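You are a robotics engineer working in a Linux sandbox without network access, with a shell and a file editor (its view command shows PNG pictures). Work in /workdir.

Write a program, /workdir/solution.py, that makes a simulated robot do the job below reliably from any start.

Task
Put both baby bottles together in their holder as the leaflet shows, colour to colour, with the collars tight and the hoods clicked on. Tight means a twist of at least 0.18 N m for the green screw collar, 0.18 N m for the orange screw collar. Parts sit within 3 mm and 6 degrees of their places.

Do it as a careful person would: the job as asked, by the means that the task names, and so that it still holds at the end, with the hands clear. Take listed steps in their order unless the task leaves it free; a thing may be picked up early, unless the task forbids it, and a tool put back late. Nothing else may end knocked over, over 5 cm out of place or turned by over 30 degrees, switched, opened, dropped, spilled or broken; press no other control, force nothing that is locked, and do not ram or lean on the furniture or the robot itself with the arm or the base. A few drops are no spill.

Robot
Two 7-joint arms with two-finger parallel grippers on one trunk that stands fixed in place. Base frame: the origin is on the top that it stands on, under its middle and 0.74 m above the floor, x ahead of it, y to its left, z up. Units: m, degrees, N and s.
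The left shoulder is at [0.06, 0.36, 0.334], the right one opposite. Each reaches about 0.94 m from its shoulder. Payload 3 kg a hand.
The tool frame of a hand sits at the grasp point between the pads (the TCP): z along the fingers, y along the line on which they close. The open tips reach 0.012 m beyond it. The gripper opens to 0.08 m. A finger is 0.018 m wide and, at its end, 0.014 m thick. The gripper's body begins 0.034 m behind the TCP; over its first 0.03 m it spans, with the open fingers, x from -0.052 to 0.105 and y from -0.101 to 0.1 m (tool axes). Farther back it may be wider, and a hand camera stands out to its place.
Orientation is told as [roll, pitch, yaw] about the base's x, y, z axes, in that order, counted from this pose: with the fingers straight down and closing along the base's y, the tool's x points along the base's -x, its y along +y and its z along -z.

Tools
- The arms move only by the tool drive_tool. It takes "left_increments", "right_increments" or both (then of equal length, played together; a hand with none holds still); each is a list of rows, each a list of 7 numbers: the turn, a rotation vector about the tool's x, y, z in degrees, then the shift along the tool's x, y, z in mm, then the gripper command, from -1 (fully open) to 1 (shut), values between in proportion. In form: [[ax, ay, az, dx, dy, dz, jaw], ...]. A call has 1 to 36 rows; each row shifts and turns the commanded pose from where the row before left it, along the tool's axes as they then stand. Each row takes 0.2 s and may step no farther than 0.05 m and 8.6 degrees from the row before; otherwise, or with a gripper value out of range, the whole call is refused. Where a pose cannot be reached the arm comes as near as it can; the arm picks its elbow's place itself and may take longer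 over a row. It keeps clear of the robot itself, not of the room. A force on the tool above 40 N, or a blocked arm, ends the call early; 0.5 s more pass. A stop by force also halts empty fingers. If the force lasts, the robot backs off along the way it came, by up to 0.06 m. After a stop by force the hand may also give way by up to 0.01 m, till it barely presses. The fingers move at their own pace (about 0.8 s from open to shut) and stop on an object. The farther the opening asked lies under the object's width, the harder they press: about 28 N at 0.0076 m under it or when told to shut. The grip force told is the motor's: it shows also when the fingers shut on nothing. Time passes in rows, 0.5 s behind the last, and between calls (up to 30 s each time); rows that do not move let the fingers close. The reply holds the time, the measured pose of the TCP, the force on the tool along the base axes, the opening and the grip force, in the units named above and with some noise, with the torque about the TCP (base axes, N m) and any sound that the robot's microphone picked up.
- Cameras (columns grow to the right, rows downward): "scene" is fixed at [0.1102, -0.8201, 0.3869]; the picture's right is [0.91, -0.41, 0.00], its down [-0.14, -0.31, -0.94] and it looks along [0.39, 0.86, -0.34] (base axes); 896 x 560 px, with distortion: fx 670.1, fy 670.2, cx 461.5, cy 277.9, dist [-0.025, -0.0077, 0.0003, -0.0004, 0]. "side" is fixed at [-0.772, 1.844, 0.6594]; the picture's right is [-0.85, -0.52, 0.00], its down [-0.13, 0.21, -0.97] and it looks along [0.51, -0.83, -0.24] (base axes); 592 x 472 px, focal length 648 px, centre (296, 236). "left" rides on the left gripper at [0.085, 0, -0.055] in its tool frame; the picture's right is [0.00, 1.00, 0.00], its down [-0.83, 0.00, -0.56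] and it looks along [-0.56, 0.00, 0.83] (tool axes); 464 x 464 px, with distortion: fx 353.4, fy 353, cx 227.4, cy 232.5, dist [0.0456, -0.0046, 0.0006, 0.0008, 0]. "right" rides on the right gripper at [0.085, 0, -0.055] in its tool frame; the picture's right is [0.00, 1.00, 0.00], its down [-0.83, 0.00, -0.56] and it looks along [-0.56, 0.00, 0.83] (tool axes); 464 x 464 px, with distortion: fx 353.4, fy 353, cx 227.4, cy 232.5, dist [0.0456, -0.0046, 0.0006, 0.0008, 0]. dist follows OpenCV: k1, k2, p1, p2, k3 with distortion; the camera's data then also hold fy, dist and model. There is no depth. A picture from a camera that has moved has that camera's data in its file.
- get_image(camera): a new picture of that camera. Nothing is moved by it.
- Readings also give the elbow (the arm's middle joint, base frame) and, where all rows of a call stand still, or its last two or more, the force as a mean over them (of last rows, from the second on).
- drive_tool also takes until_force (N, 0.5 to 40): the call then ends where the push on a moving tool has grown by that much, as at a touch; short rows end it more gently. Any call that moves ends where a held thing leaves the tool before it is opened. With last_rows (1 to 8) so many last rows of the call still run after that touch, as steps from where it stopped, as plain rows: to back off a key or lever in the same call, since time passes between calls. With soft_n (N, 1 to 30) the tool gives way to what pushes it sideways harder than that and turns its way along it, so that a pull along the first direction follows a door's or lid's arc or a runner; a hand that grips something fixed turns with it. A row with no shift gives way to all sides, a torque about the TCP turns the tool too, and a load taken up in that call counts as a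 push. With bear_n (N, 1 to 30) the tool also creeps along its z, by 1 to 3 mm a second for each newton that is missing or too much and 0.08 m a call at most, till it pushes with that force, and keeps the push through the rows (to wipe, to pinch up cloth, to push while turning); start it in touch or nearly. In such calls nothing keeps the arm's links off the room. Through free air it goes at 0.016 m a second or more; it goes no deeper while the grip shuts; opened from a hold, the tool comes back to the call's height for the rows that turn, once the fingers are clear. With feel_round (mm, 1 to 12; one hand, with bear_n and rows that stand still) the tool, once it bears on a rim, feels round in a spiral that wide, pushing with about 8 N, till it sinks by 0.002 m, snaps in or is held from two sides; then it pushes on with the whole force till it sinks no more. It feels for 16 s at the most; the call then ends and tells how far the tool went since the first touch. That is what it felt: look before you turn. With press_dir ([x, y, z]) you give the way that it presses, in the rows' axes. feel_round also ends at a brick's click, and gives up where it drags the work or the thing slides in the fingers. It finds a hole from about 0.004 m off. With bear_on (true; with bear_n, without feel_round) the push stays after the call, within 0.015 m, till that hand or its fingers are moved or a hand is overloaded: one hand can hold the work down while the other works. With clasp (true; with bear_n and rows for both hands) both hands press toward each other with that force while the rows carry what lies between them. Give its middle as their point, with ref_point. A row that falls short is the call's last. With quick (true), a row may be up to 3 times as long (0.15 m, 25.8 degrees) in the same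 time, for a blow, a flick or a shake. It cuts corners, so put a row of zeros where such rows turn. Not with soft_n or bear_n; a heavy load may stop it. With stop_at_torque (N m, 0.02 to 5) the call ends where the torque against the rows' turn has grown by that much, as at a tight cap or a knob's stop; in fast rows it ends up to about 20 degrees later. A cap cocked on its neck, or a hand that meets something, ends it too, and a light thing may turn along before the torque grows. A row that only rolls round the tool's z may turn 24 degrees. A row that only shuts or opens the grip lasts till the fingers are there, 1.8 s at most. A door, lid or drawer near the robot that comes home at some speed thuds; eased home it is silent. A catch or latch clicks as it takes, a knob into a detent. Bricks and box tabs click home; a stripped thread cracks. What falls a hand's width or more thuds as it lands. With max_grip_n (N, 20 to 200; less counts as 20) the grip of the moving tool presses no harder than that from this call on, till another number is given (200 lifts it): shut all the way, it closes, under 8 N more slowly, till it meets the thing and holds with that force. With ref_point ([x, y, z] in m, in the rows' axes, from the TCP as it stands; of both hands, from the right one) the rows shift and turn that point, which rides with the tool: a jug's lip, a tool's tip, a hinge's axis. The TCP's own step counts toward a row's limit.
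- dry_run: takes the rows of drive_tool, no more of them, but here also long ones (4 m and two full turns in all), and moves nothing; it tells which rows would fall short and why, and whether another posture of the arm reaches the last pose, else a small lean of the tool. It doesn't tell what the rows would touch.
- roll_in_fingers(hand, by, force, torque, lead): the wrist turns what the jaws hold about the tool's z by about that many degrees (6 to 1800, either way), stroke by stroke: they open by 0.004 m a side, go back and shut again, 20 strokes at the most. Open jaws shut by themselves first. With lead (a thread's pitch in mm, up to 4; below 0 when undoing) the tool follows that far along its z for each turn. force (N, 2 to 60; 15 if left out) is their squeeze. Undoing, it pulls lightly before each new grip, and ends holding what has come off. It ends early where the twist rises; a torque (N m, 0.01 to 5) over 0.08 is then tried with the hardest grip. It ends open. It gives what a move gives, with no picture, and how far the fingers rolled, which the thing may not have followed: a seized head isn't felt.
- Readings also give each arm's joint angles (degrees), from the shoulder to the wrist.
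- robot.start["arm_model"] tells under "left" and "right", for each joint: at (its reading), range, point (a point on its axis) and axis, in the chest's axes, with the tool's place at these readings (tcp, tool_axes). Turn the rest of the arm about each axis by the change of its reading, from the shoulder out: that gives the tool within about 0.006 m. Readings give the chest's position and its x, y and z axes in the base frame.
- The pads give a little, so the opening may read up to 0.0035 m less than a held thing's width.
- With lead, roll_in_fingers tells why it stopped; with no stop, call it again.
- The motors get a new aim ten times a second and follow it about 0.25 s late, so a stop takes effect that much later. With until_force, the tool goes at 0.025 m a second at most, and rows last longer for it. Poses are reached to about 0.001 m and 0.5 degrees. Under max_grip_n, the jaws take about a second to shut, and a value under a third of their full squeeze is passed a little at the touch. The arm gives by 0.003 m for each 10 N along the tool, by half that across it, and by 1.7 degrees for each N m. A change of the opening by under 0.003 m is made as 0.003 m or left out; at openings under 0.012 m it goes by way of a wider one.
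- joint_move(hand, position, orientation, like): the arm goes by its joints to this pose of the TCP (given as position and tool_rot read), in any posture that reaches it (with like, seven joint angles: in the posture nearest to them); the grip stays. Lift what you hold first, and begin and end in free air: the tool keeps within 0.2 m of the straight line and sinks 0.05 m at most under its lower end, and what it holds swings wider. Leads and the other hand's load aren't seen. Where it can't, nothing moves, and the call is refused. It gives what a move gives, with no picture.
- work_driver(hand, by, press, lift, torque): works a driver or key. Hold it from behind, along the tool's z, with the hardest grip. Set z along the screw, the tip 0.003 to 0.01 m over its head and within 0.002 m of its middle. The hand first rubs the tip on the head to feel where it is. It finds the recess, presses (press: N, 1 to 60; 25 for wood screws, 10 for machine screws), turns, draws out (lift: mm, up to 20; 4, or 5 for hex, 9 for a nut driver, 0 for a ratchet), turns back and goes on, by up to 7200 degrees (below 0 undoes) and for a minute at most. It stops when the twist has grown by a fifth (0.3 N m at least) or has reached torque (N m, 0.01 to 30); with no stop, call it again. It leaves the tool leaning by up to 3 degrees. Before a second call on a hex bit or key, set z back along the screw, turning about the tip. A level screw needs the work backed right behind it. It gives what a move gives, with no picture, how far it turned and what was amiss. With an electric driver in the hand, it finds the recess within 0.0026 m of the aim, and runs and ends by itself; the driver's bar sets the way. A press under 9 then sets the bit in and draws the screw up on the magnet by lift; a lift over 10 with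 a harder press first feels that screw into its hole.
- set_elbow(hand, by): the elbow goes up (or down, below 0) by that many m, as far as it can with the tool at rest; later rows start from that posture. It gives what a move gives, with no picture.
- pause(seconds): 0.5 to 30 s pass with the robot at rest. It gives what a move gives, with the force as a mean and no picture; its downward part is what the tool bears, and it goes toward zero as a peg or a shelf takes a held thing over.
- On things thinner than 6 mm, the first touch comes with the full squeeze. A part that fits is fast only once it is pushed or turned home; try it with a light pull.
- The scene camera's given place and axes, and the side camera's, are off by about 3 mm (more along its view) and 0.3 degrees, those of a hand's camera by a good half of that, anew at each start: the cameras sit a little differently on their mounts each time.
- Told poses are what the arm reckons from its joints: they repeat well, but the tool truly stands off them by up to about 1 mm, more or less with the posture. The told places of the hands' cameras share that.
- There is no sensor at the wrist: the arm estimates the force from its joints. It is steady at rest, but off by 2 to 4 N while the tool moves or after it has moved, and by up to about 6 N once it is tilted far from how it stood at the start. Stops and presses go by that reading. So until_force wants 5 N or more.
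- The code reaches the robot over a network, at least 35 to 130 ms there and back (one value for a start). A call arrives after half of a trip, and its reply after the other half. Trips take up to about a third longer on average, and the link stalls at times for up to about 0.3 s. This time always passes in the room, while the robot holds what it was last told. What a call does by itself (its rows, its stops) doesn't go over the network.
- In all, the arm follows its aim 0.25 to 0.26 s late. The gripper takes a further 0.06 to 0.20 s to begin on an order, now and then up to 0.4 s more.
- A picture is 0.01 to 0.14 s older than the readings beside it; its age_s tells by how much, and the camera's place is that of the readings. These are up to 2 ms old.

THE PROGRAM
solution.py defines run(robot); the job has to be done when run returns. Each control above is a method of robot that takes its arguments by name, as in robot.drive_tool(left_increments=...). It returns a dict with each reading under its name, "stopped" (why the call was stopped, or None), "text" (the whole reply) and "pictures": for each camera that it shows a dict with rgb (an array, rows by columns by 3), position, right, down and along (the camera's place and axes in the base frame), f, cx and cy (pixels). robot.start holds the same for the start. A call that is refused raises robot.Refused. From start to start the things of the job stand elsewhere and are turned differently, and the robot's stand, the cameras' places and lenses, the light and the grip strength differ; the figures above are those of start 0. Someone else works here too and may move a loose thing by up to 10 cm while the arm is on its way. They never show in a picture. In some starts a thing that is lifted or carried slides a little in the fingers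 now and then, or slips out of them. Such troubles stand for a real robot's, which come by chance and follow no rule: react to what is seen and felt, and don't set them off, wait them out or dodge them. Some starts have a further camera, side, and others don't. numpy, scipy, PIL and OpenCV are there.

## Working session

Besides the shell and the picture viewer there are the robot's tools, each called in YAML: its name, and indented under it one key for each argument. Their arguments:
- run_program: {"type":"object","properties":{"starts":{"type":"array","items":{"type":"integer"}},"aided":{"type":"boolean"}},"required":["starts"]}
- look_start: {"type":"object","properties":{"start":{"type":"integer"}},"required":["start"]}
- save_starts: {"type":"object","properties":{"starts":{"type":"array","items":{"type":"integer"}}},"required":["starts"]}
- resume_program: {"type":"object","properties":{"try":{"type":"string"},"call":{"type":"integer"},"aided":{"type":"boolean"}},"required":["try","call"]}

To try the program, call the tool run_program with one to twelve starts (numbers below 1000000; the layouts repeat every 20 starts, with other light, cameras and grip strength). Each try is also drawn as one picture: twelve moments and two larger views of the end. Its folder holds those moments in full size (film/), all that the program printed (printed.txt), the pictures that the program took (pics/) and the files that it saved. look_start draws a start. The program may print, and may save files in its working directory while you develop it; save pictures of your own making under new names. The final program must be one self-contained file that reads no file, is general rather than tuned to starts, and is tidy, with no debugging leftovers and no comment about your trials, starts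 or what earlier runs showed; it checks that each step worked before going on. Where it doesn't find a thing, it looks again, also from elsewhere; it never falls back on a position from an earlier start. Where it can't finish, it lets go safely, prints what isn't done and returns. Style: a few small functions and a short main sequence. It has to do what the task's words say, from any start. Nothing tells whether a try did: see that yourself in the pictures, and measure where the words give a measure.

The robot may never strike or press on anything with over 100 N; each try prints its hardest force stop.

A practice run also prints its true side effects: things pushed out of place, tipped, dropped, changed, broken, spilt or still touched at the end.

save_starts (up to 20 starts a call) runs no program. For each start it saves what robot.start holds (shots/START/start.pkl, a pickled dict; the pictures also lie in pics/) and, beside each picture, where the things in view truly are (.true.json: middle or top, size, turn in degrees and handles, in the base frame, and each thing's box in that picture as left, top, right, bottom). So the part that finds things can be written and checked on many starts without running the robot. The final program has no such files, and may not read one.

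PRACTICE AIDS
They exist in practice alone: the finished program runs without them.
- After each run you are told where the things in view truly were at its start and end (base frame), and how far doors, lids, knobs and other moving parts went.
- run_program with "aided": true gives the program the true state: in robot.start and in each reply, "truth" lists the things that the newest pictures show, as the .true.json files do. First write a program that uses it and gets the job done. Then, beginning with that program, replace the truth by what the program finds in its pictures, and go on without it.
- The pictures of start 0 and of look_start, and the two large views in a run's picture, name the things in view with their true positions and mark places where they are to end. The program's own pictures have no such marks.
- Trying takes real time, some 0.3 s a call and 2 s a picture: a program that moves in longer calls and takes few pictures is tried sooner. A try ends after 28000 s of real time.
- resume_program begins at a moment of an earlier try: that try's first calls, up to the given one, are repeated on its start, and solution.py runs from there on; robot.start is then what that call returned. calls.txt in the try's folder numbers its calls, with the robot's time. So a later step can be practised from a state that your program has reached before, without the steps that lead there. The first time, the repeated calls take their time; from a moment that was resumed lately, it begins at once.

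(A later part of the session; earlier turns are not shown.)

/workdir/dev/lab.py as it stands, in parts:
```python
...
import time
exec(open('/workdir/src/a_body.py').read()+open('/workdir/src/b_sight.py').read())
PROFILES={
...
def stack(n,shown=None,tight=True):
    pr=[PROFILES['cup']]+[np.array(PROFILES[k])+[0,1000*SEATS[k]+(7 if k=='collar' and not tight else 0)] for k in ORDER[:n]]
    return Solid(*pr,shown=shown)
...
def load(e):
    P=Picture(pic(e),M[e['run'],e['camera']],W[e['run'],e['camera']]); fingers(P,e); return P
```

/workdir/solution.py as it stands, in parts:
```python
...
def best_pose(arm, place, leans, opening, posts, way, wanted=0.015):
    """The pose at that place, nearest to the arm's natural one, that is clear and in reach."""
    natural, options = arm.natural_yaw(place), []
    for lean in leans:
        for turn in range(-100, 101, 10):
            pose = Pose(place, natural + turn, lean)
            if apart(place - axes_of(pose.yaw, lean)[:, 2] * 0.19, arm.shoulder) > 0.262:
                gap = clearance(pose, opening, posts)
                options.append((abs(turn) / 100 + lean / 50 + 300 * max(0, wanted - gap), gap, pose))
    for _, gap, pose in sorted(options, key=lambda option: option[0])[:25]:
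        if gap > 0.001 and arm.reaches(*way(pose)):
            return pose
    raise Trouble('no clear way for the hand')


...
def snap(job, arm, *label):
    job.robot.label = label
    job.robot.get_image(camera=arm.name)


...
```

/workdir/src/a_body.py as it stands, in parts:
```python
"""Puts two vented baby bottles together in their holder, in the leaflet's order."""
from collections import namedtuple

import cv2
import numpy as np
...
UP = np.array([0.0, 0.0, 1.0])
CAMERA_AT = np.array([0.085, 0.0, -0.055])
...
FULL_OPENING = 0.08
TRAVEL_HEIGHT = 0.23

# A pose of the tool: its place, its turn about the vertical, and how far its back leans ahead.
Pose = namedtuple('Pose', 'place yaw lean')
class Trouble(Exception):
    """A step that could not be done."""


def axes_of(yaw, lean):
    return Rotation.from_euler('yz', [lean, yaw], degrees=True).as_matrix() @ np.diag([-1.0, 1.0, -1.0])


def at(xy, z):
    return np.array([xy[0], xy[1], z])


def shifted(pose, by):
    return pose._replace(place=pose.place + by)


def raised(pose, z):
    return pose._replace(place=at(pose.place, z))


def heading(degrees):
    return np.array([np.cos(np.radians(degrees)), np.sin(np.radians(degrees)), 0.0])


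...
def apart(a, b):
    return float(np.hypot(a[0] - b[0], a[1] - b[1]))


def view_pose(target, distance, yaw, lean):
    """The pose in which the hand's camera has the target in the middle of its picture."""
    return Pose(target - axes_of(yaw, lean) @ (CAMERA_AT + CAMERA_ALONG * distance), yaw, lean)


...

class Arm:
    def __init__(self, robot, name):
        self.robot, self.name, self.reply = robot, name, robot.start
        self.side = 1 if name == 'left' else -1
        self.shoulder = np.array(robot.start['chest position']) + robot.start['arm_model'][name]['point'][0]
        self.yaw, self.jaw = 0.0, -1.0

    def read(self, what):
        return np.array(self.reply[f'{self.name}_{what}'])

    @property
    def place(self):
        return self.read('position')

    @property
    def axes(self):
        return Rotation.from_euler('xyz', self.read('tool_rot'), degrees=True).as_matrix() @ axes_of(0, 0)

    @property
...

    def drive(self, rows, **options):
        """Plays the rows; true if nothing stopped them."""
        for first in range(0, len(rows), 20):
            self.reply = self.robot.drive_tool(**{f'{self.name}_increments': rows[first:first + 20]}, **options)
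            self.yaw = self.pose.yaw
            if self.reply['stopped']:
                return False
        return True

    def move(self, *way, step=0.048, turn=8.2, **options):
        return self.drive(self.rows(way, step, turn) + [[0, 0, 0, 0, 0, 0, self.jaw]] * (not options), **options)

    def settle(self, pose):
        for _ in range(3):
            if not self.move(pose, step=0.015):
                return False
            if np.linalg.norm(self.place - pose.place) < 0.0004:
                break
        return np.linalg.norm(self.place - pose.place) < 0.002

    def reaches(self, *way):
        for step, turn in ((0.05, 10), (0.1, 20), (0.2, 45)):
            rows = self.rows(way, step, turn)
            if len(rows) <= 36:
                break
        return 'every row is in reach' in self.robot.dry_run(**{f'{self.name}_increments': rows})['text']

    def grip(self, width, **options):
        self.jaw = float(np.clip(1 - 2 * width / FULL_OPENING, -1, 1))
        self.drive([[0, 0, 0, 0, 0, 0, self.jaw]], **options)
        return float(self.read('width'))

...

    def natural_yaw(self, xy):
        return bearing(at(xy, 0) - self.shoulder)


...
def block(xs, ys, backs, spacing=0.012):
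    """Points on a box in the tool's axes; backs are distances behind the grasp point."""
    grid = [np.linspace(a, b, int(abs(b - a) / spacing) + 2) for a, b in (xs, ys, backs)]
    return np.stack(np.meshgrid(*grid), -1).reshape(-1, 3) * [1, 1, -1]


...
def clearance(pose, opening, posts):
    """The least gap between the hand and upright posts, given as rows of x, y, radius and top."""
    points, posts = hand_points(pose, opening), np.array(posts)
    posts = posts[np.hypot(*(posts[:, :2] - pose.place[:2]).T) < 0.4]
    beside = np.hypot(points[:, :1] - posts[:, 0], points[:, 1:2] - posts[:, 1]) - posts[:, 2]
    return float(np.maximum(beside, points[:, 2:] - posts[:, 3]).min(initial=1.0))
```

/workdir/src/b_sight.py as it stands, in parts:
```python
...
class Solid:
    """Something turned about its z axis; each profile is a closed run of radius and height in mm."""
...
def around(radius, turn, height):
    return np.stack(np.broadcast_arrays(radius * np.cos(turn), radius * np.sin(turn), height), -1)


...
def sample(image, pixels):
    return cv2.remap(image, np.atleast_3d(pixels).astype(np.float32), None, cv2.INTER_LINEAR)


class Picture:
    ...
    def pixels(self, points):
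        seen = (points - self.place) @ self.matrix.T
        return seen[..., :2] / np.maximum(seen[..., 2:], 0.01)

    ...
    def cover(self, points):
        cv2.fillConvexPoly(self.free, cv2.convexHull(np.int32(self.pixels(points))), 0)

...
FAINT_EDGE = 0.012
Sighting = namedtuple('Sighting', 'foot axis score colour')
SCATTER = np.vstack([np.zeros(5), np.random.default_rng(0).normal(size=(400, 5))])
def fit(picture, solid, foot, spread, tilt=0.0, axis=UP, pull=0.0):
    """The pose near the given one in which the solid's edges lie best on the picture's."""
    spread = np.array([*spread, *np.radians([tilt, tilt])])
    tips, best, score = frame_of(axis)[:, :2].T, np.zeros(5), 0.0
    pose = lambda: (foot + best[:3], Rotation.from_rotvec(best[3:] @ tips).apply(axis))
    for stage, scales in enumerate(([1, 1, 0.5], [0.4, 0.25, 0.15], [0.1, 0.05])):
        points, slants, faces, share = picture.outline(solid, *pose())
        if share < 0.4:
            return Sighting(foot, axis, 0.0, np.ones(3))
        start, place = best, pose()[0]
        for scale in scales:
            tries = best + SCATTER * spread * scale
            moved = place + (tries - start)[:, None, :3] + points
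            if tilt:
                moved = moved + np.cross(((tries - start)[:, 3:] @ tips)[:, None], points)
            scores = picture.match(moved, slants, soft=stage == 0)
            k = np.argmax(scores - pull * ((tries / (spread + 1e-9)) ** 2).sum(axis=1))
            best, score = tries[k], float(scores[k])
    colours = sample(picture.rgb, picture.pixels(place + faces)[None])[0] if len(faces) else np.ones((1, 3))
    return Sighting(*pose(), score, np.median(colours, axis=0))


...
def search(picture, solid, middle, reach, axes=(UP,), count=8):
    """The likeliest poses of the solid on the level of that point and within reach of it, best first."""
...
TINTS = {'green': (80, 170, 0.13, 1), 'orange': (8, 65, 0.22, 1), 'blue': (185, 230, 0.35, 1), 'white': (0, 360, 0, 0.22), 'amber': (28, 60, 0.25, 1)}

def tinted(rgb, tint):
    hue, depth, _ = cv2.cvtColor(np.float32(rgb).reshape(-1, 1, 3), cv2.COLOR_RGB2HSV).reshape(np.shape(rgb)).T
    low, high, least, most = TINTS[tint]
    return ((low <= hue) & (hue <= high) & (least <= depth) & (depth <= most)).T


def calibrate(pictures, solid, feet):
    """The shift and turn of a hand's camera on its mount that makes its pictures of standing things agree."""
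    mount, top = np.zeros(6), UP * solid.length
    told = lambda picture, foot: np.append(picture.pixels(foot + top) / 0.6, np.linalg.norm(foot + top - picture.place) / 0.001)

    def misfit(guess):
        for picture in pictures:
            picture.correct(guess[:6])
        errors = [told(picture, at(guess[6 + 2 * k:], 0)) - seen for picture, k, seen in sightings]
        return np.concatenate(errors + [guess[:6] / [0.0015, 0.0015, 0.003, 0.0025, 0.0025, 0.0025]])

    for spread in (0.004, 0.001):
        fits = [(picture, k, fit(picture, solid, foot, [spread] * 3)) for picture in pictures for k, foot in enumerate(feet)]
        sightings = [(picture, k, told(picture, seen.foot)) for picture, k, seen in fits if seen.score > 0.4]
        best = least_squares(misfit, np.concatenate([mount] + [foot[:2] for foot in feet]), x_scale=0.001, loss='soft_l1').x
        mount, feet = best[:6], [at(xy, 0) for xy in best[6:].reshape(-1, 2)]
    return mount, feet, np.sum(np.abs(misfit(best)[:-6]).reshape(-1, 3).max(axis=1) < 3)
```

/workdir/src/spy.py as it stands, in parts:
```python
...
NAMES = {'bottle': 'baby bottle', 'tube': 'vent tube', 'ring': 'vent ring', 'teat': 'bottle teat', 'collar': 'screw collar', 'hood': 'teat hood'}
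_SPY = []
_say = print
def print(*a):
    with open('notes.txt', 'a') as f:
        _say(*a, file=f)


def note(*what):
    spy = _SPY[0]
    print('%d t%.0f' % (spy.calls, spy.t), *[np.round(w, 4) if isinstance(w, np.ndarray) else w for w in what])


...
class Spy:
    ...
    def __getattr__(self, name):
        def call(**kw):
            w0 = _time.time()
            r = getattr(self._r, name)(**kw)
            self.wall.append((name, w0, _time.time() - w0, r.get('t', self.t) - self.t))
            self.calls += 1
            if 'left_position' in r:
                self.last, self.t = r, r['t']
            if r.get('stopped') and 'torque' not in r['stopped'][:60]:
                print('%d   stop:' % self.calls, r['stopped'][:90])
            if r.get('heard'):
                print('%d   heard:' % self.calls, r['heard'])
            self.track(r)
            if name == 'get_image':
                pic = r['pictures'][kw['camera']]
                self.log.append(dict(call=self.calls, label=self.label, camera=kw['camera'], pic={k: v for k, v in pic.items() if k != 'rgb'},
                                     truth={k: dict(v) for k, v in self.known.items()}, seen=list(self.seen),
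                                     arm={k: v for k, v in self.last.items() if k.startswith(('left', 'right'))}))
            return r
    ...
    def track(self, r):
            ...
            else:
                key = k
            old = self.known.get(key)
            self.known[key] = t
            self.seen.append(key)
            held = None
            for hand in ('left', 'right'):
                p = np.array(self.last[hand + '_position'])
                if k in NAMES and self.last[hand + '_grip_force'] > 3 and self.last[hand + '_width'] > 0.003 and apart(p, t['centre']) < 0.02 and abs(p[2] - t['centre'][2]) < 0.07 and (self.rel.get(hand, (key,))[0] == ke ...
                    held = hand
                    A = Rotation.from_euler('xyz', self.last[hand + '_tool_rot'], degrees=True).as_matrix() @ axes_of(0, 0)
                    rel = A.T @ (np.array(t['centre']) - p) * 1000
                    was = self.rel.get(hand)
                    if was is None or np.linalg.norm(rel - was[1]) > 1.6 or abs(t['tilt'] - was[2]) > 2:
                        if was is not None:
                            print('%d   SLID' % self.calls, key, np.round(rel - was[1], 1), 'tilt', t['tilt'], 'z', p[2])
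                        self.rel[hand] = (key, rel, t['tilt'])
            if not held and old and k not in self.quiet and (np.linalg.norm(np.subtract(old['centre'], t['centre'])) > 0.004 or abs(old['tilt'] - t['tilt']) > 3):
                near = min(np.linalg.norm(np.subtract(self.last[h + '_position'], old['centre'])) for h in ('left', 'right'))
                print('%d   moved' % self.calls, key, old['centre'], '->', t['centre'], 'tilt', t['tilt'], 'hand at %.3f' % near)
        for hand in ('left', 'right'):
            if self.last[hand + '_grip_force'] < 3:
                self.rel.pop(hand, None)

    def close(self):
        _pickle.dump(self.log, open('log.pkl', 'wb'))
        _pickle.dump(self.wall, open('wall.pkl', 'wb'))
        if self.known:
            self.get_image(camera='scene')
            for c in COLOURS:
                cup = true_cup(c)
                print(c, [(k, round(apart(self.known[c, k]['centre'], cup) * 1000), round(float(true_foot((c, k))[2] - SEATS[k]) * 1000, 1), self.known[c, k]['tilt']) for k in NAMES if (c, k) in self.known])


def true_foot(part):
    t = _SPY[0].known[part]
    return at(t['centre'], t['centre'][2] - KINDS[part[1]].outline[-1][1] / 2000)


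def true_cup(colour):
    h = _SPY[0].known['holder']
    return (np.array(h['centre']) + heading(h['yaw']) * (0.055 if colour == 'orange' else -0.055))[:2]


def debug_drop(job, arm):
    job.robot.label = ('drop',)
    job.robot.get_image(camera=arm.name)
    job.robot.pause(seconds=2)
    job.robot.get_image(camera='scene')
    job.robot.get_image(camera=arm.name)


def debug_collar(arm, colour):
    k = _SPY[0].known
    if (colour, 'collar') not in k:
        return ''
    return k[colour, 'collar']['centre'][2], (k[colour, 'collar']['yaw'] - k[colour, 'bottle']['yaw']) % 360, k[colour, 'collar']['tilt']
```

```bash
cd /workdir; cp -r src src_v0; python3 - <<'E'
s=open('src/a_body.py').read()
s=s.replace("TRAVEL_HEIGHT = 0.23\n","FINGERTIP = 0.012\nSTILL = [0, 0, 0, 0, 0, 0]\n")
s=s.replace('''    """A step that could not be done."""
''','''    """A step that could not be done."""


class Setback(Trouble):
    """A step that went wrong and may be tried again."""
''')
a=s.index("class Arm:"); b=s.index("    def read(self")
s=s[:a]+'''class Arm:
    def __init__(self, robot, name):
        self.robot, self.name, self.reply = robot, name, robot.start
        self.side = 1 if name == 'left' else -1
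        self.shoulder = np.array(robot.start['chest position']) + robot.start['arm_model'][name]['point'][0]
        self.yaw, self.jaw, self.load, self.heard, self.home = 0.0, -1.0, None, '', None
        self.mount, self.white = np.zeros(6), np.ones(3)
        shot = robot.start['pictures'][name]
        self.from_camera = np.array([shot['right'], shot['down'], shot['along']]) @ (self.place - shot['position'])

'''+s[b:]
a=s.index("    def drive(self"); b=s.index("    def reaches(self")
s=s[:a]+'''    def drive(self, rows, **options):
        """Plays the rows; false if they ended at a touch that was asked for."""
        for first in range(0, len(rows), 20):
            self.reply = self.robot.drive_tool(**{f'{self.name}_increments': rows[first:first + 20]}, **options)
            self.yaw, self.heard = self.pose.yaw, self.heard + str(self.reply.get('heard') or '')
            stop = self.reply['stopped']
            if self.load and (self.read('grip_force') < 3 or self.read('width') < 0.005 or 'left the tool' in str(stop)):
                self.load = None
                raise Setback('the part slipped out')
            if stop and 'until_force' not in options:
                raise Setback(stop)
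            if stop:
                return False
        return True

    def move(self, *way, step=0.048, **options):
        return self.drive(self.rows(way, step, 8.2) + [STILL + [self.jaw]] * (not options), **options)

    def settle(self, pose):
        for _ in range(3):
            self.move(pose, step=0.015)
            if np.linalg.norm(self.place - pose.place) < 0.0005:
                break
        if np.linalg.norm(self.place - pose.place) > 0.002:
            raise Setback('the arm fell short')

'''+s[b:]
a=s.index("    def grip(self"); b=s.index("    def natural_yaw(self")
s=s[:a]+'''    def set_jaws(self, width):
        """The opening that the jaws take up during the next move."""
        self.jaw = float(np.clip(1 - 2 * width / FULL_OPENING, -1, 1))

    def grip(self, width, **options):
        self.set_jaws(width)
        self.drive([STILL + [self.jaw]], **options)
        return float(self.read('width'))

    def look(self):
        """A picture of the hand's camera without the fingers, and the tool's place as it was taken."""
        picture = Picture(self.robot.get_image(camera=self.name)['pictures'][self.name], self.mount, self.white)
        picture.tool, half = picture.told[0] + self.from_camera @ picture.told[1], self.read('width') / 2
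        finger = np.vstack([block((-0.01, 0.01), (half - 0.001, half + 0.016), (-0.013, 0), 1),
                            block((-0.012, 0.012), (half - 0.001, half + 0.03), (0.01, 0.034), 1)])
        for side in (1, -1):
            picture.cover(picture.tool + finger * [1, side, 1] @ self.axes.T)
        return picture

    def park(self):
        goal = Pose(np.array([0.36, self.side * 0.48, 0.3]), 0.0, 20.0)
        if np.linalg.norm(self.place - goal.place) > 0.02:
            self.move(raised(self.pose, max(self.place[2], 0.23 if self.home is not None else 0.31)), goal)
        if self.home is None:
            self.home = self.read('joint angles')
        if np.abs(self.read('joint angles') - self.home).max() > 35:
            with suppress(self.robot.Refused):
                self.reply = self.robot.joint_move(hand=self.name, position=goal.place.tolist(),
                                                   orientation=[0, goal.lean, 0], like=self.home.tolist())

'''+s[b:]
s=s.replace("from collections import namedtuple\n","from collections import namedtuple\nfrom contextlib import suppress\n")
open('src/a_body.py','w').write(s)
s=open('src/b_sight.py').read()
s=s.replace("'foot axis score colour'","'foot axis score colours'").replace("return Sighting(foot, axis, 0.0, np.ones(3))","return Sighting(foot, axis, 0.0, np.ones((1, 3)))")
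s=s.replace("Sighting(*pose(), score, np.median(colours, axis=0))","Sighting(*pose(), score, colours)").replace("if share < 0.4:","if share < 0.3:")
a=s.index("def tinted("); b=s.index("def calibrate(")
s=s[:a]+'''def hue_and_depth(colours):
    return cv2.cvtColor(np.float32(colours).reshape(-1, 1, 3), cv2.COLOR_RGB2HSV)[:, 0, :2].T


def tinted(seen, tint):
    """The share of what was seen that has this tint."""
    (hue, depth), (low, high, least, most) = hue_and_depth(seen.colours), TINTS[tint]
    return np.mean((low <= hue) & (hue <= high) & (least <= depth) & (depth <= most))


'''+s[b:]
open('src/b_sight.py','w').write(s)
E
cat > src/c_job.py <<'E'


# ---------------------------------------------------------------- the parts and what is known of them

# profile: radius and height (mm); tint: none for the bottle's own colour; sure: the least match that counts;
# grasp: the grasp point's height above the foot; opening, width: the jaws before and on the part;
# leans: those that the hand may take; seat: the foot's height on the stack; fall: how far above that it is let go;
# slack: how much earlier it may touch.
Kind = namedtuple('Kind', 'profile tint sure grasp opening width leans seat fall slack')
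KINDS = {
    'bottle': Kind([(0, 0), (24.5, 0), (26, 1.5), (26, 88), (19, 102.5), (19, 116), (16.8, 116), (16.8, 102), (21, 86), (21, 3), (0, 3)],
                   None, 0.36, 0.086, 0.072, 0.051, (0, 10), 0.009, 0.0, 0.006),
    'tube': Kind([(0, 0), (3.8, 0), (3.8, 68.5), (15.7, 82.5), (15.7, 88.5), (19, 88.5), (19, 90.5), (7, 90.5), (7, 102.5), (5.2, 104), (0, 104)],
                 'blue', 0.3, 0.1045, 0.036, 0.013, (0, 10), 0.0375, 0.0, 0.005),
    'ring': Kind([(8.3, 0), (19, 0), (19, 4.5), (8.3, 4.5)],
                 'white', 0.48, 0.0095, 0.056, 0.0373, (0, 10), 0.1283, 0.004, 0.004),
    'teat': Kind([(0, 0), (19, 0), (19, 2), (13.5, 2), (13.8, 9), (12.8, 16), (9.2, 22), (5.5, 28), (5.5, 34), (3.4, 37), (0, 38)],
                 'amber', 0.4, 0.02, 0.05, 0.021, (0, 30, 45), 0.133, 0.0095, 0.005),
    'collar': Kind([(21, 0), (26, 0), (26, 15), (23.5, 15), (22, 25), (14.2, 25), (14.2, 23), (21, 22)],
                   None, 0.46, 0.021, 0.07, 0.051, (0, 30, 45), 0.1195, 0.0, 0.015),
    'hood': Kind([(0, 0), (27, 0), (27, 23.5), (24, 37), (15.7, 48.6), (0, 48.6)],
                 None, 0.46, 0.024, 0.072, 0.0535, (0, 30, 45), 0.1285, 0.0, 0.006),
}
SOLIDS = {name: Solid(kind.profile) for name, kind in KINDS.items()}
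CUP = [(0, 8.6), (0, 7), (30.8, 7), (30.8, 8.6), (31.5, 40), (28.6, 40), (27.5, 8.6)]
COLOURS = ('green', 'orange')
CUP_SPACING, TRAY_FLOOR, RING_POST, PLATE = 0.11, 0.004, 0.013, 0.009
TIGHT_SEAT, CLICKED_SEAT, TIGHT_TWIST = 0.112, 0.1275, 0.18


def posts_of(profile, foot):
    return [(foot[0], foot[1], radius / 1000, foot[2] + height / 1000) for radius, height in profile if radius]


class Job:
    """What is known of the room. A part is a colour and the name of a kind; a stack is a cup with what is in it."""

    def __init__(self, robot):
        self.arms = [Arm(robot, 'left'), Arm(robot, 'right')]
        self.hands, self.loose, self.cups, self.trays, self.done = {}, {}, {}, [], set()
        self.fitted = {colour: {} for colour in COLOURS}
        self.fixtures = [(0, 0, 0.06, 1.0)]

    def other(self, arm):
        return self.arms[arm is self.arms[0]]

    def profiles(self, colour):
        return [np.array(CUP)] + [np.add(KINDS[name].profile, (0, z * 1000)) for name, z in self.fitted[colour].items()]

    def top(self, colour):
        return np.vstack(self.profiles(colour))[:, 1].max() / 1000

    def things(self, but=None):
        """Loose parts and stacks as posts, but for one part or one colour's stack."""
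        posts = [posts_of(KINDS[part[1]].profile, foot) for part, foot in self.loose.items() if part != but]
        posts += [posts_of(np.vstack(self.profiles(colour)), cup) for colour, cup in self.cups.items() if colour != but]
        return sum(posts, [])

    def ground(self, xy):
        if min(apart(xy, point) for point in np.linspace(*self.cups.values())) < 0.046:
            return PLATE
        return TRAY_FLOOR * any((np.abs(axes @ (xy - middle)[:2]) < [0.14, 0.15]).all() for middle, axes in self.trays)

    def way(self, arm, goal, hang=FINGERTIP):
        """The way to the goal over all that stands near it, for a hand with so much hanging under its grasp point."""
        here = arm.pose
        if apart(here.place, goal.place) < 0.008 and abs(here.yaw - goal.yaw) + abs(here.lean - goal.lean) < 5:
            return [goal]
        line = np.linspace(here.place, goal.place, 12)
        tops = [top for x, y, _, top in self.things() if np.hypot(line[:, 0] - x, line[:, 1] - y).min() < 0.13]
        height = max(tops, default=0.04) + hang + 0.02
        return [raised(pose, max(height, pose.place[2])) for pose in (here, goal)] + [goal]


def best_pose(job, arm, place, leans, opening, but, way):
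    """The pose at that place, nearest to the arm's natural one, that is clear and in reach along its way."""
    natural, posts, options = arm.natural_yaw(place), job.things(but) + job.fixtures, []
    for lean in leans:
        for turn in range(-100, 101, 10):
            pose = Pose(place, natural + turn, lean)
            stretch = apart(place - axes_of(pose.yaw, lean)[:, 2] * 0.19, arm.shoulder)
            gap = clearance(pose, opening, posts)
            if stretch > 0.26 and gap > 0.001:
                options.append((abs(turn) / 100 + lean / 50 + 40 * max(0, 0.32 - stretch) + 300 * max(0, 0.015 - gap), pose))
    for _, pose in sorted(options, key=lambda option: option[0])[:25]:
        if arm.reaches(*way(pose)):
            return pose
    raise Setback('no clear way for the hand')


# ---------------------------------------------------------------- finding things

def overviews(job, arm, *targets):
    """Pictures from well above each target and then from around the first, each with the spot it is aimed at."""
    for target in [*targets, *(targets[0] + heading(turn) * 0.12 for turn in (180, 90, -90, 0))]:
        for yaw in (0, -45 * arm.side):
            way = job.way(arm, view_pose(at(target, 0), 0.42, yaw, 30), 0.12 if arm.load else FINGERTIP)
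            if way[-1].place[0] < 0.56 and arm.reaches(*way):
                arm.move(*way)
                yield arm.look(), at(target, 0)
                break


def convincing(seen, part, share=1.0):
    kind = KINDS[part[1]]
    return seen.score > kind.sure * share and tinted(seen, kind.tint or part[0]) > 0.5


def spot_part(job, picture, part, near, reach):
    """Where the part stands within reach of that place, if it is seen there."""
    taken = [foot for other, foot in job.loose.items() if other != part] + list(job.cups.values()) * bool(near[2] < 0.03)
    for seen in search(picture, SOLIDS[part[1]], near, reach):
        if convincing(seen, part) and all(apart(seen.foot, foot) > 0.025 for foot in taken):
            return seen.foot


def spot_stacks(job, picture, colour, near, reach):
    """Where that colour's stack may stand within reach of that place, best first."""
    for seen in search(picture, Solid(*job.profiles(colour)), near, reach):
        if seen.score > 0.3 and tinted(seen, colour) > 0.12 and (colour == 'green' or tinted(seen, 'green') < 0.12):
            yield seen


def find_stacks(job, arm, near):
    """Looks for both stacks from above; gives the picture that showed them."""
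    for picture, middle in overviews(job, arm, near):
        first, second = (list(spot_stacks(job, picture, colour, middle, 0.2)) for colour in COLOURS)
        pairs = [(a, b) for a in first for b in second if abs(apart(a.foot, b.foot) - CUP_SPACING) < 0.008]
        if pairs:
            best = max(pairs, key=lambda pair: pair[0].score + pair[1].score)
            job.cups = {colour: seen.foot for colour, seen in zip(COLOURS, best)}
            return picture
    raise Trouble('the holder is not to be seen')


def see_stack(job, arm, picture, colour):
    """Notes where the stack's top is; if the stack has gone from its place, finds it and asks for a new try."""
    for seen in search(picture, Solid(*job.profiles(colour)), job.cups[colour], 0)[:1]:
        if seen.score > 0.28 and apart(seen.foot, job.cups[colour]) < 0.012:
            job.cups[colour] = fit(picture, Solid(*job.profiles(colour), shown=1), seen.foot, (0.001, 0.001, 0), pull=0.004).foot
            return job.cups[colour]
    find_stacks(job, arm, job.cups[colour])
    raise Setback('the bottle was not where it had been')


def find_part(job, arm, part, near):
    """Looks for a part from above, first near that place and then all over the table."""
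    for picture, middle in overviews(job, arm, near, *(middle for middle, _ in job.trays), np.mean(list(job.cups.values()), axis=0)):
        for level in (TRAY_FLOOR, RING_POST) if part[1] == 'ring' else (TRAY_FLOOR,):
            foot = spot_part(job, picture, part, at(middle, level), 0.22)
            if foot is not None:
                on_post = part[1] == 'ring' and any(apart(foot, post) < 0.006 for post in job.ring_posts)
                job.loose[part] = at(foot, RING_POST if on_post else job.ground(foot))
                return
    raise Trouble(f'the {" ".join(part)} is not to be seen standing anywhere')


def set_up_camera(job, arm):
    """Finds the holder, and from it the camera's white and how it sits on the hand; gives the view from above."""
    above = find_stacks(job, arm, np.array([0.36, 0.0, 0.0]))
    cups, pictures = list(job.cups.values()), [above]
    plate = np.vstack([cup + around(0.04, np.arange(24) * np.pi / 12, PLATE) for cup in cups])
    colours = sample(above.rgb, above.pixels(plate)[None])[0] * arm.white
    white = np.median(colours[colours.min(axis=1) >= np.median(colours.min(axis=1))], axis=0)
    for turn in (-90, 0, 90):
        pose = Pose(at(np.mean(cups, axis=0), 0.2), arm.natural_yaw(cups[0] / 2 + cups[1] / 2) + turn, 0)
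        arm.move(pose)
        arm.move(pose)
        pictures.append(arm.look())
    mount, cups, agreeing = calibrate(pictures, Solid(CUP), cups)
    if agreeing < 5:
        raise Setback('the views of the holder do not agree')
    above.rgb *= np.float32(arm.white * white.mean() / white)
    arm.mount, arm.white, job.cups = mount, white / white.mean(), dict(zip(COLOURS, cups))
    return above


def note_leaflet(job, picture):
    """The leaflet leans away from where the table's colour gives way to paper."""
    xs = np.arange(max(cup[0] for cup in job.cups.values()) + 0.02, 0.68, 0.002)
    rows = np.stack(np.meshgrid(xs, np.arange(-0.1, 0.1, 0.005), [0.0], indexing='ij'), -1)[:, :, 0]
    depth = np.percentile(hue_and_depth(sample(picture.rgb, picture.pixels(rows)))[1].reshape(len(xs), -1), 75, axis=1)
    foot = xs[8 + np.argmax(np.convolve(depth, [-1] * 8 + [1] * 8, 'valid'))]
    job.fixtures += [(foot + 0.015 + 0.72 * z, y, 0.02, z + 0.02) for y in np.arange(-0.24, 0.25, 0.02) for z in np.arange(0, 0.26, 0.02)]


def note_tray(job, socket, post):
    """A tray's rim, from the socket of its tube and the post of its ring."""
    across = (socket - post)[:2] / apart(socket, post)
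    axes = np.array([np.array([across[1], -across[0]]) * np.sign(across[1]), across])
    middle, ticks = at(socket[:2] - axes[0] * 0.06, 0), np.linspace(-1, 1, 37)
    rim = np.vstack([np.c_[ticks * 0 + side, ticks] for side in (1, -1)] + [np.c_[ticks, ticks * 0 + side] for side in (1, -1)])
    job.fixtures += [(*xy, 0.005, 0.016) for xy in middle[:2] + rim * [0.137, 0.147] @ axes]
    job.fixtures += [(*socket[:2], 0.009, 0.044), (*post[:2], 0.007, 0.0175)]
    job.trays.append((middle, axes))
    job.ring_posts.append(post)


def find_set(job, arm):
    """Finds the six parts of the bottle on that arm's side."""
    found = {}
    for picture, middle in overviews(job, arm, np.array([0.37, arm.side * 0.35, 0.0])):
        finds = [(seen, name) for name in KINDS if name not in found
                 for seen in search(picture, SOLIDS[name], at(middle, RING_POST if name == 'ring' else TRAY_FLOOR), 0.22)
                 if seen.foot[1] * arm.side > 0.1 and any(convincing(seen, (colour, name)) for colour in COLOURS)]
        for seen, name in sorted(finds, key=lambda find: KINDS[find[1]].sure - find[0].score):
            taken = [(other.foot, 0.03) for other in found.values()] + [(cup, 0.05) for cup in job.cups.values()]
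            if name not in found and all(apart(seen.foot, foot) > gap for foot, gap in taken):
                found[name] = seen
        if len(found) == len(KINDS):
            colour = max(COLOURS, key=lambda colour: tinted(found['bottle'], colour))
            job.hands[colour] = arm
            job.loose.update({(colour, name): seen.foot for name, seen in found.items()})
            return note_tray(job, found['tube'].foot, found['ring'].foot)
    raise Trouble(f'not to be seen on the {arm.name}: {", ".join(name for name in KINDS if name not in found)}')


def survey(job):
    for arm in job.arms:
        arm.park()
    for arm in job.arms:
        above = persist(job, arm, set_up_camera)
        find_set(job, arm)
        arm.park()
    note_leaflet(job, above)
    if len(job.hands) < len(COLOURS):
        raise Trouble('there is not one set of each colour')


# ---------------------------------------------------------------- putting a part on

def fetch(job, arm, part):
    """Comes down on the part by steps, looking at each, and grips it."""
    kind, length = KINDS[part[1]], SOLIDS[part[1]].length
    if part not in job.loose:
        find_part(job, arm, part, arm.place)
    foot = job.loose[part]
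    grasp = max(kind.grasp, job.ground(foot) + FINGERTIP + 0.001 - foot[2])
    hover = lambda pose: raised(pose, max(foot[2] + length + 0.045, 0.09))
    pose = best_pose(job, arm, foot + UP * grasp, kind.leans, kind.opening, part if foot[2] < 0.03 else (part, part[0]),
                     lambda pose: job.way(arm, hover(pose)) + [pose])
    arm.set_jaws(kind.opening)
    arm.move(*job.way(arm, hover(pose)))
    for height, reach, leeway in ((length + 0.022, 0.12, 0.005), (grasp, 0, 0.002), (None, 0, 0.002)):
        picture = arm.look()
        seen = spot_part(job, picture, part, foot, reach)
        if seen is None and reach:
            find_part(job, arm, part, foot)
        elif seen is not None:
            job.loose[part] = seen
        if seen is None or apart(seen, foot) > leeway:
            raise Setback('the part was not where it had been')
        foot = seen
        if height and not arm.move(pose._replace(place=foot + UP * height), step=0.01, until_force=10):
            raise Setback('the fingers met something')
    width = arm.grip(kind.width - 0.0025 if part[1] == 'hood' else 0, max_grip_n=20 if part[1] == 'teat' else 200)
    if abs(width - kind.width) > (0.008 if part[1] == 'teat' else 0.004) or arm.read('grip_force') < 5:
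        arm.grip(kind.opening)
        raise Setback('the grip missed')
    arm.load = Load(part, (foot - picture.tool) @ arm.axes * [1, 0, 1], pose.lean, arm.pose)
    del job.loose[part]
    arm.move(shifted(arm.pose, UP * 0.05), step=0.015)


def see_load(arm, picture):
    """From the grasp point to the held part's foot, as the picture shows it; the part is then masked."""
    name = arm.load.part[1]
    foot, play = picture.tool + arm.axes @ arm.load.hang, 0.0003 if name == 'bottle' else 0.0008
    seen = fit(picture, SOLIDS[name], foot, (play, play, 0.003), tilt=play * 2500 * (name != 'bottle'), pull=0.006)
    if seen.score > KINDS[name].sure:
        foot = seen.foot
    turns = np.arange(16) * np.pi / 8
    picture.cover(foot + np.vstack([around(radius + 0.002, turns, height) for radius, height in SOLIDS[name].profiles[0]]))
    return foot - picture.tool


def peek_shift(kind, lean, gap):
    """How far ahead the hand must be for its camera to see past the held part to a target so far below."""
    behind, _, height = axes_of(180, lean) @ CAMERA_AT + UP * kind.grasp
    radius, spread = max(radius for radius, height in kind.profile if height < 3) / 1000, 1 + gap / height
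    return max(behind + 0.038 - (behind - radius) * spread, behind - 0.4 * height * spread)


def carry(job, arm):
    """Takes the held part over its stack; gives the pose for each height of the part's foot."""
    colour, name = arm.load.part
    kind, hang = KINDS[name], -(axes_of(0, arm.load.lean) @ arm.load.hang)[2]
    level = max(job.top(colour) + 0.03, max(map(job.top, COLOURS)) + 0.018)
    shift = peek_shift(kind, arm.load.lean, level - job.top(colour) + 0.01)
    peek = lambda pose: shifted(raised(pose, level + hang), heading(pose.yaw) * shift)
    way = lambda pose: job.way(arm, peek(pose), max(hang, FINGERTIP))
    pose = best_pose(job, arm, at(job.cups[colour], kind.seat + kind.fall + hang), [arm.load.lean], kind.width + 0.012, colour,
                     lambda pose: way(pose) + [raised(pose, level + hang), pose])
    arm.move(*way(pose), step=0.025)
    picture = arm.look()
    offset = see_load(arm, picture)
    target = see_stack(job, arm, picture, colour)
    aim = lambda z: pose._replace(place=at(target, z) - offset)
    arm.move(aim(level), step=0.02)
    return aim


def lower(job, arm, aim):
    """Lowers the held part to its seat and lets go of it."""
    colour, name = part = arm.load.part
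    kind, top = KINDS[name], job.top(colour)
    arm.settle(aim(top + 0.008))
    if name != 'bottle' and top > kind.seat + 0.03 and arm.move(aim(kind.seat + 0.022), step=0.005, until_force=9):
        arm.settle(aim(kind.seat + 0.022))
    arm.move(aim(kind.seat + kind.fall - 0.0005), step=0.005, until_force=9)
    if arm.place[2] > aim(kind.seat + kind.fall + kind.slack).place[2]:
        raise Setback('the part does not go down to its seat')
    arm.load = None
    arm.grip(0.032 if name == 'teat' else kind.width + 0.008, max_grip_n=200)
    job.fitted[colour][name] = kind.seat
    arm.move(raised(arm.pose, job.top(colour) + 0.018), step=0.012)
    arm.set_jaws(FULL_OPENING)
    arm.move(raised(arm.pose, job.top(colour) + 0.045))


def see_seated(job, arm, part):
    """Whether the top part of a stack sits at its height, level and in line; looks from two sides before it says no."""
    (colour, name), profiles = part, job.profiles(part[0])
    seat = job.fitted[colour][name]
    solid = Solid(*(profile - (0, seat * 1000) for profile in profiles[-2:]), shown=1)
    for turn in (0, 60):
        if turn:
            pose = arm.pose
            arm.move(pose._replace(yaw=pose.yaw + np.copysign(turn, arm.natural_yaw(pose.place) - pose.yaw)))
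        picture = arm.look()
        below = fit(picture, Solid(*profiles), job.cups[colour], (0.002, 0.002, 0)).foot
        seen = fit(picture, solid, at(below, seat), (0.0012, 0.0012, 0.003), tilt=2.5, pull=0.004)
        if convincing(seen, part, 0.85) and abs(seen.foot[2] - seat) < (0.005 if name == 'teat' else 0.003) \
                and seen.axis[2] > np.cos(np.radians(5)) and apart(seen.foot, below) < 0.004:
            job.cups[colour] = at(seen.foot, 0)
            return True
    return False


def put_on(job, arm, part):
    if not arm.load:
        fetch(job, arm, part)
    lower(job, arm, carry(job, arm))
    if not see_seated(job, arm, part):
        del job.fitted[part[0]][part[1]]
        raise Setback('the part does not sit right')


# ---------------------------------------------------------------- tightening and clicking

def plan_hold(job, colour):
    """The arm that can hold the bottle from the side, and its way there from above."""
    cup, posts, options = job.cups[colour], job.things(colour) + job.fixtures, []
    for arm in job.arms:
        for turn in range(65, 181, 5):
            yaw = -arm.side * turn
            pose = Pose(at(cup, 0.09) - axes_of(yaw, -65)[:, 2] * 0.007, yaw, -65)
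            back = shifted(pose, -heading(yaw) * 0.02)
            gap = min(clearance(pose, 0.075, posts), clearance(back, 0.075, posts))
            if gap > 0.002:
                way = [Pose(at(cup, 0.26), yaw, 0), raised(back, 0.27), raised(back, 0.19), back, pose]
                options.append((abs(turn - 105) / 20000 - min(gap, 0.02), arm, way))
    for _, arm, way in sorted(options, key=lambda option: option[0]):
        if arm.reaches(*way):
            return arm, way
    raise Setback('no way to hold the bottle')


def twist(turner, holder, start):
    """Turns the collar stroke by stroke until both hands feel that it is tight."""
    twists, free = [], [0.0]
    for _ in range(32):
        before = turner.reply[f'{holder.name}_torque'][2]
        turner.drive([STILL + [1]] + [[0, 0, 15, 0, 0, 0.2, 1]] * 4, max_grip_n=28)
        own, held = turner.read('torque')[2], before - turner.reply[f'{holder.name}_torque'][2]
        down = turner.read('width') < 0.049
        twists.append(down * (own - np.median(free) + held) / 2)
        free += [own] * (not down)
        if any(np.sum(twists[-count:]) > TIGHT_TWIST * count + 0.22 for count in (1, 2, 3, 4)):
            return
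        turner.drive([STILL + [turner.jaw]] + [[0, 0, -20, 0, 0, -0.8 / 3, turner.jaw]] * 3)
        if np.linalg.norm(turner.place - start.place) > 0.0012:
            turner.settle(start)
    raise Setback('the collar does not get tight')


def screw_down(job, turner, holder, colour, yaw):
    turner.set_jaws(0.06)
    turner.move(*job.way(turner, Pose(at(job.cups[colour], 0.215), yaw, 0), 0.07))
    try:
        start = Pose(at(see_stack(job, turner, turner.look(), colour), 0.141), yaw, 0)
        turner.settle(raised(start, 0.185))
        if not turner.move(start, step=0.005, until_force=12):
            raise Setback('the fingers met something')
        twist(turner, holder, start)
    finally:
        turner.grip(0.06, max_grip_n=200)
        turner.move(raised(turner.pose, 0.22), step=0.02)
        turner.park()


def tighten(job, _, part):
    """One hand holds the bottle while the other screws the collar down."""
    colour = part[0]
    for arm in job.arms:
        arm.park()
    holder, way = plan_hold(job, colour)
    planned, turner = job.cups[colour], job.other(holder)
    holder.set_jaws(0.075)
    holder.move(way[0])
    cup = see_stack(job, holder, holder.look(), colour)
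    way = [shifted(pose, cup - planned) for pose in way]
    holder.move(*way[1:3])
    try:
        if not (holder.move(way[3], step=0.01, until_force=12) and holder.move(way[4], step=0.005, until_force=12)):
            raise Setback('the holding hand met something')
        if abs(holder.grip(0, max_grip_n=200) - KINDS['bottle'].width) > 0.004:
            raise Setback('the grip missed the bottle')
        screw_down(job, turner, holder, colour, way[4].yaw + 180 * holder.side + 30)
    finally:
        holder.grip(0.06)
        holder.grip(0.075)
        holder.move(shifted(holder.pose, way[3].place - way[4].place), step=0.01)
        holder.move(way[1], step=0.03)
        holder.move(way[0], Pose(at(cup, 0.215), holder.natural_yaw(cup), 0))
    job.fitted[colour]['collar'] = TIGHT_SEAT
    down = see_seated(job, holder, part)
    holder.park()
    if not down:
        raise Setback('the collar is not down')


def click(job, arm, part):
    """Presses the hood down with shut fingers, harder each time, until it is heard to snap."""
    colour = part[0]
    top = job.top(colour) + FINGERTIP
    pose = best_pose(job, arm, at(job.cups[colour], top), (0, 10, 20), 0, colour, lambda pose: [raised(pose, top + 0.04), pose])
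    arm.set_jaws(0)
    arm.move(*job.way(arm, raised(pose, top + 0.04)))
    for force in (27, 32, 36):
        arm.settle(raised(pose, top + 0.008))
        arm.move(raised(pose, top - 0.015), step=0.002, until_force=force)
        if 'snap' in arm.heard:
            break
    arm.move(raised(pose, top + 0.035))
    arm.grip(FULL_OPENING)
    job.fitted[colour]['hood'] = CLICKED_SEAT
    if not see_seated(job, arm, part) or 'snap' not in arm.heard:
        raise Setback('the hood has not clicked on')


# ---------------------------------------------------------------- the job

Load = namedtuple('Load', 'part hang lean taken')
STEPS = [(put_on, 'bottle'), (put_on, 'tube'), (put_on, 'ring'), (put_on, 'teat'), (put_on, 'collar'), (tighten, 'collar'),
         (put_on, 'hood'), (click, 'hood')]


def back_off(job, arm):
    """Straight up out of whatever the hand is in."""
    hang = np.linalg.norm(arm.load.hang) if arm.load else FINGERTIP
    near = [top for x, y, _, top in job.things() if apart((x, y), arm.place) < 0.04]
    arm.move(raised(arm.pose, max(arm.place[2], max(near, default=0.05) + hang + 0.025)), step=0.015)


def persist(job, arm, step, *arguments):
    """Does a step, trying it again after setbacks."""
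    for tries_left in reversed(range(10)):
        try:
            return step(job, arm, *arguments)
        except Setback:
            with suppress(Setback):
                back_off(job, arm)
            if not tries_left:
                raise


def let_go(job, arm):
    """Puts back what the hand holds and takes the hand away."""
    if arm.load:
        taken, hang = arm.load.taken, np.linalg.norm(arm.load.hang)
        arm.move(*job.way(arm, shifted(taken, UP * 0.05), hang))
        arm.move(taken, step=0.005, until_force=9)
        arm.load = None
        arm.grip(arm.read('width') + 0.012)
    arm.park()


def run(robot):
    job = Job(robot)
    job.ring_posts = []
    todo = [(step, (colour, name)) for step, name in STEPS for colour in COLOURS]
    try:
        survey(job)
        while todo:
            step, part = todo[0]
            arm = job.hands[part[0]]
            if step is put_on:
                arm.heard = ''
            persist(job, arm, step, part)
            arm.park()
            todo.pop(0)
    except (Trouble, robot.Refused) as trouble:
        for arm in job.arms:
            with suppress(Trouble, robot.Refused):
                let_go(job, arm)
        print(f'Stopped: {trouble}. Not done:', '; '.join(f'{step.__name__.replace("_", " ")} {" ".join(part)}' for step, part in todo))
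E
python3 - <<'E'
s=open('/workdir/src/c_job.py').read()
s=s.replace("    job.ring_posts = []\n","").replace("self.hands, self.loose, self.cups, self.trays, self.done = {}, {}, {}, [], set()","self.hands, self.loose, self.cups, self.trays, self.ring_posts = {}, {}, {}, [], []")
s=s.replace('''    def things(self, but=None):
        """Loose parts and stacks as posts, but for one part or one colour's stack."""
        posts = [posts_of(KINDS[part[1]].profile, foot) for part, foot in self.loose.items() if part != but]
        posts += [posts_of(np.vstack(self.profiles(colour)), cup) for colour, cup in self.cups.items() if colour != but]''','''    def things(self, *but):
        """Loose parts and stacks as posts, but for the parts and the colours' stacks named."""
        posts = [posts_of(KINDS[part[1]].profile, foot) for part, foot in self.loose.items() if part not in but]
        posts += [posts_of(np.vstack(self.profiles(colour)), cup) for colour, cup in self.cups.items() if colour not in but]''')
s=s.replace("job.things(but) + job.fixtures, []","job.things(*but) + job.fixtures, []")
s=s.replace("part if foot[2] < 0.03 else (part, part[0])","[part] if foot[2] < 0.03 else [part, part[0]]").replace("kind.width + 0.012, colour,","kind.width + 0.012, [colour],").replace("(0, 10, 20), 0, colour,","(0, 10, 20), 0, [colour],")
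open('/workdir/src/c_job.py','w').write(s)
s=open('/workdir/src/spy.py').read()
a=s.index("    def close(self):")
s=s[:a]+'''    def close(self):
        _pickle.dump(self.log, open('log.pkl', 'wb'))
        _pickle.dump(self.wall, open('wall.pkl', 'wb'))
        if self.known:
            self.get_image(camera='scene')
            for c in COLOURS:
                cup = true_cup(c)
                print('END', c, [(k, round(apart(self.known[c, k]['centre'], cup) * 1000), round(float(true_foot((c, k))[2] - _SEATS[k]) * 1000, 1), self.known[c, k]['tilt']) for k in NAMES if (c, k) in self.known])


_SEATS = {'bottle': 0.009, 'tube': 0.037, 'ring': 0.1275, 'teat': 0.132, 'collar': 0.112, 'hood': 0.1275}


def true_foot(part):
    t = _SPY[0].known[part]
    return at(t['centre'], t['centre'][2] - SOLIDS[part[1]].length / 2)


def true_cup(colour):
    h = _SPY[0].known['holder']
    return at(np.array(h['centre']) + heading(h['yaw']) * (0.055 if colour == 'orange' else -0.055), 0)


def _mm(v):
    return np.round(np.array(v) * 1000, 1)


def _wrap(name, after=None, label=None):
    inner = globals()[name]

    def outer(*a, **k):
        spy = _SPY[0]
        was = spy.label
        if label:
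            spy.label = (name, label(*a))
        try:
            r = inner(*a, **k)
        except Trouble as t:
            if not getattr(t, 'told', 0):
                t.told = 1
                note('!!', type(t).__name__, 'in', name, spy.label, str(t)[:80])
            raise
        finally:
            spy.label = was
        if after:
            try:
                after(r, *a)
            except Exception as x:
                note('(log)', name, repr(x))
        return r
    outer.__name__ = name
    globals()[name] = outer
    STEPS[:] = [(outer if s is inner else s, n) for s, n in STEPS]


_FITS = []
_fit = fit


def fit(*a, **k):
    _FITS[:] = _FITS[-3:] + [_fit(*a, **k)]
    return _FITS[-1]


def _has(part):
    return part in _SPY[0].known


def _seated(r, job, arm, part):
    s = _FITS[-1]
    note('seated' if r else '!! NOT seated', part, 'dz', _mm(s.foot[2] - job.fitted[part[0]][part[1]]), 'tilt %.1f' % np.degrees(np.arccos(s.axis[2])), 'off', _mm(apart(s.foot, _FITS[-2].foot)),
         'score %.2f tint %.2f' % (s.score, tinted(s, KINDS[part[1]].tint or part[0])), *(['err', _mm(s.foot - true_foot(part)), 'true tilt', _SPY[0].known[part]['tilt']] if _has(part) else []))


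def _load(r, arm, picture):
    s, part = _FITS[-1], arm.load.part
    note(' load', part, 'slid', _mm(r - arm.axes @ arm.load.hang), 'tilt %.1f score %.2f' % (np.degrees(np.arccos(s.axis[2])), s.score), *(['err', _mm(picture.tool + r - true_foot(part))] if _has(part) else []))


def _stack(r, job, arm, picture, colour):
    top = (colour, list(job.fitted[colour])[-1]) if job.fitted[colour] else None
    note(' stack', colour, 'score %.2f' % _FITS[-1].score, *(['err', _mm((r - (true_foot(top) if top else true_cup(colour)))[:2])] if _SPY[0].known else []))


_wrap('survey', lambda r, job: note('survey', [(_mm(a.mount[:3]), a.white.round(2)) for a in job.arms], 'leaflet', round(job.fixtures[-325][0] - 0.015, 3), *([round(_SPY[0].known['leaflet']['centre'][0] - 0.097, 3), 'worst', max(_mm(apart(f, true_foot(p))) for p, f in job.loose.items() if _has(p))] if _SPY[0].known else [])))
_wrap('set_up_camera', label=lambda *a: None)
_wrap('find_set', label=lambda *a: None)
_wrap('find_stacks', label=lambda *a: None)
_wrap('find_part', lambda r, job, arm, part, near: note('found again', part, job.loose[part]), lambda job, arm, part, near: part)
_wrap('fetch', lambda r, job, arm, part: note('fetched', part, 'w', arm.read('width'), 'hang', _mm(arm.load.hang), 'yaw', round(arm.load.taken.yaw), 'lean', arm.load.lean), lambda job, arm, part: part)
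_wrap('carry', label=lambda job, arm: arm.load.part)
_wrap('see_load', _load)
_wrap('see_stack', _stack)
_wrap('lower', label=lambda job, arm, aim: arm.load.part)
_wrap('see_seated', _seated, lambda job, arm, part: part)
_wrap('put_on', label=lambda job, arm, part: part)
_wrap('plan_hold', lambda r, job, colour: note('hold', r[0].name, r[1][0].yaw))
_wrap('tighten', label=lambda job, arm, part: part)
_wrap('click', label=lambda job, arm, part: part)
_wrap('twist')
_drive = Arm.drive


def _logged(self, rows, **o):
    spy = _SPY[0]
    other = 'left' if self.name == 'right' else 'right'
    before, p0 = self.reply[other + '_torque'][2], self.place
    r = _drive(self, rows, **o)
    if o.get('max_grip_n') == 28:
        k = spy.known.get(spy.label[1])
        note('  stroke w', self.read('width'), 'T %.2f H %.2f' % (self.read('torque')[2], before - self.reply[other + '_torque'][2]), 'F', self.read('ft_force'), 'd', _mm(self.place - p0), *([k['centre'][2], (k['yaw'] - spy.known[spy.label[1][0], 'bottle']['yaw']) % 360, k['tilt']] if k else []))
    elif not r:
        note('  touch', self.place, self.read('ft_force'))
    return r


Arm.drive = _logged
_run = run


def run(robot):
    spy = Spy(robot)
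    try:
        _run(spy)
    except Exception:
        import traceback
        print(traceback.format_exc())
        _say(traceback.format_exc()[-600:])
    finally:
        spy.close()
        _say(''.join(l for l in open('notes.txt') if '!!' in l or 'Stopped' in l)[-700:])
'''
s=s.replace("if r.get('stopped') and 'torque' not in r['stopped'][:60]:","if r.get('stopped') and 'until_force' not in kw or 'left the tool' in str(r.get('stopped')):")
s=s.replace("arm={k: v for k, v in self.last.items() if k.startswith(('left', 'right'))}))","arm={k: v for k, v in self.last.items() if k.startswith(('left', 'right'))}))")
s=s.replace("if not held and old and k not in self.quiet and","if not held and old and not (self.label and self.label[0] in ('lower', 'carry') and self.label[1] == key) and")
open('/workdir/src/spy.py','w').write(s)
E
cat > dev/mk.sh <<'E'
#!/bin/bash
cd /workdir
if [ "$1" = final ]; then cat src/a_body.py src/b_sight.py src/c_job.py > solution.py; else cat src/a_body.py src/b_sight.py src/c_job.py src/spy.py > solution.py; fi
python3 -c "import solution" && wc -l solution.py; python3 -m pyflakes solution.py 2>/dev/null
E
chmod +x dev/mk.sh; dev/mk.sh
```

```text
1134 solution.py
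```

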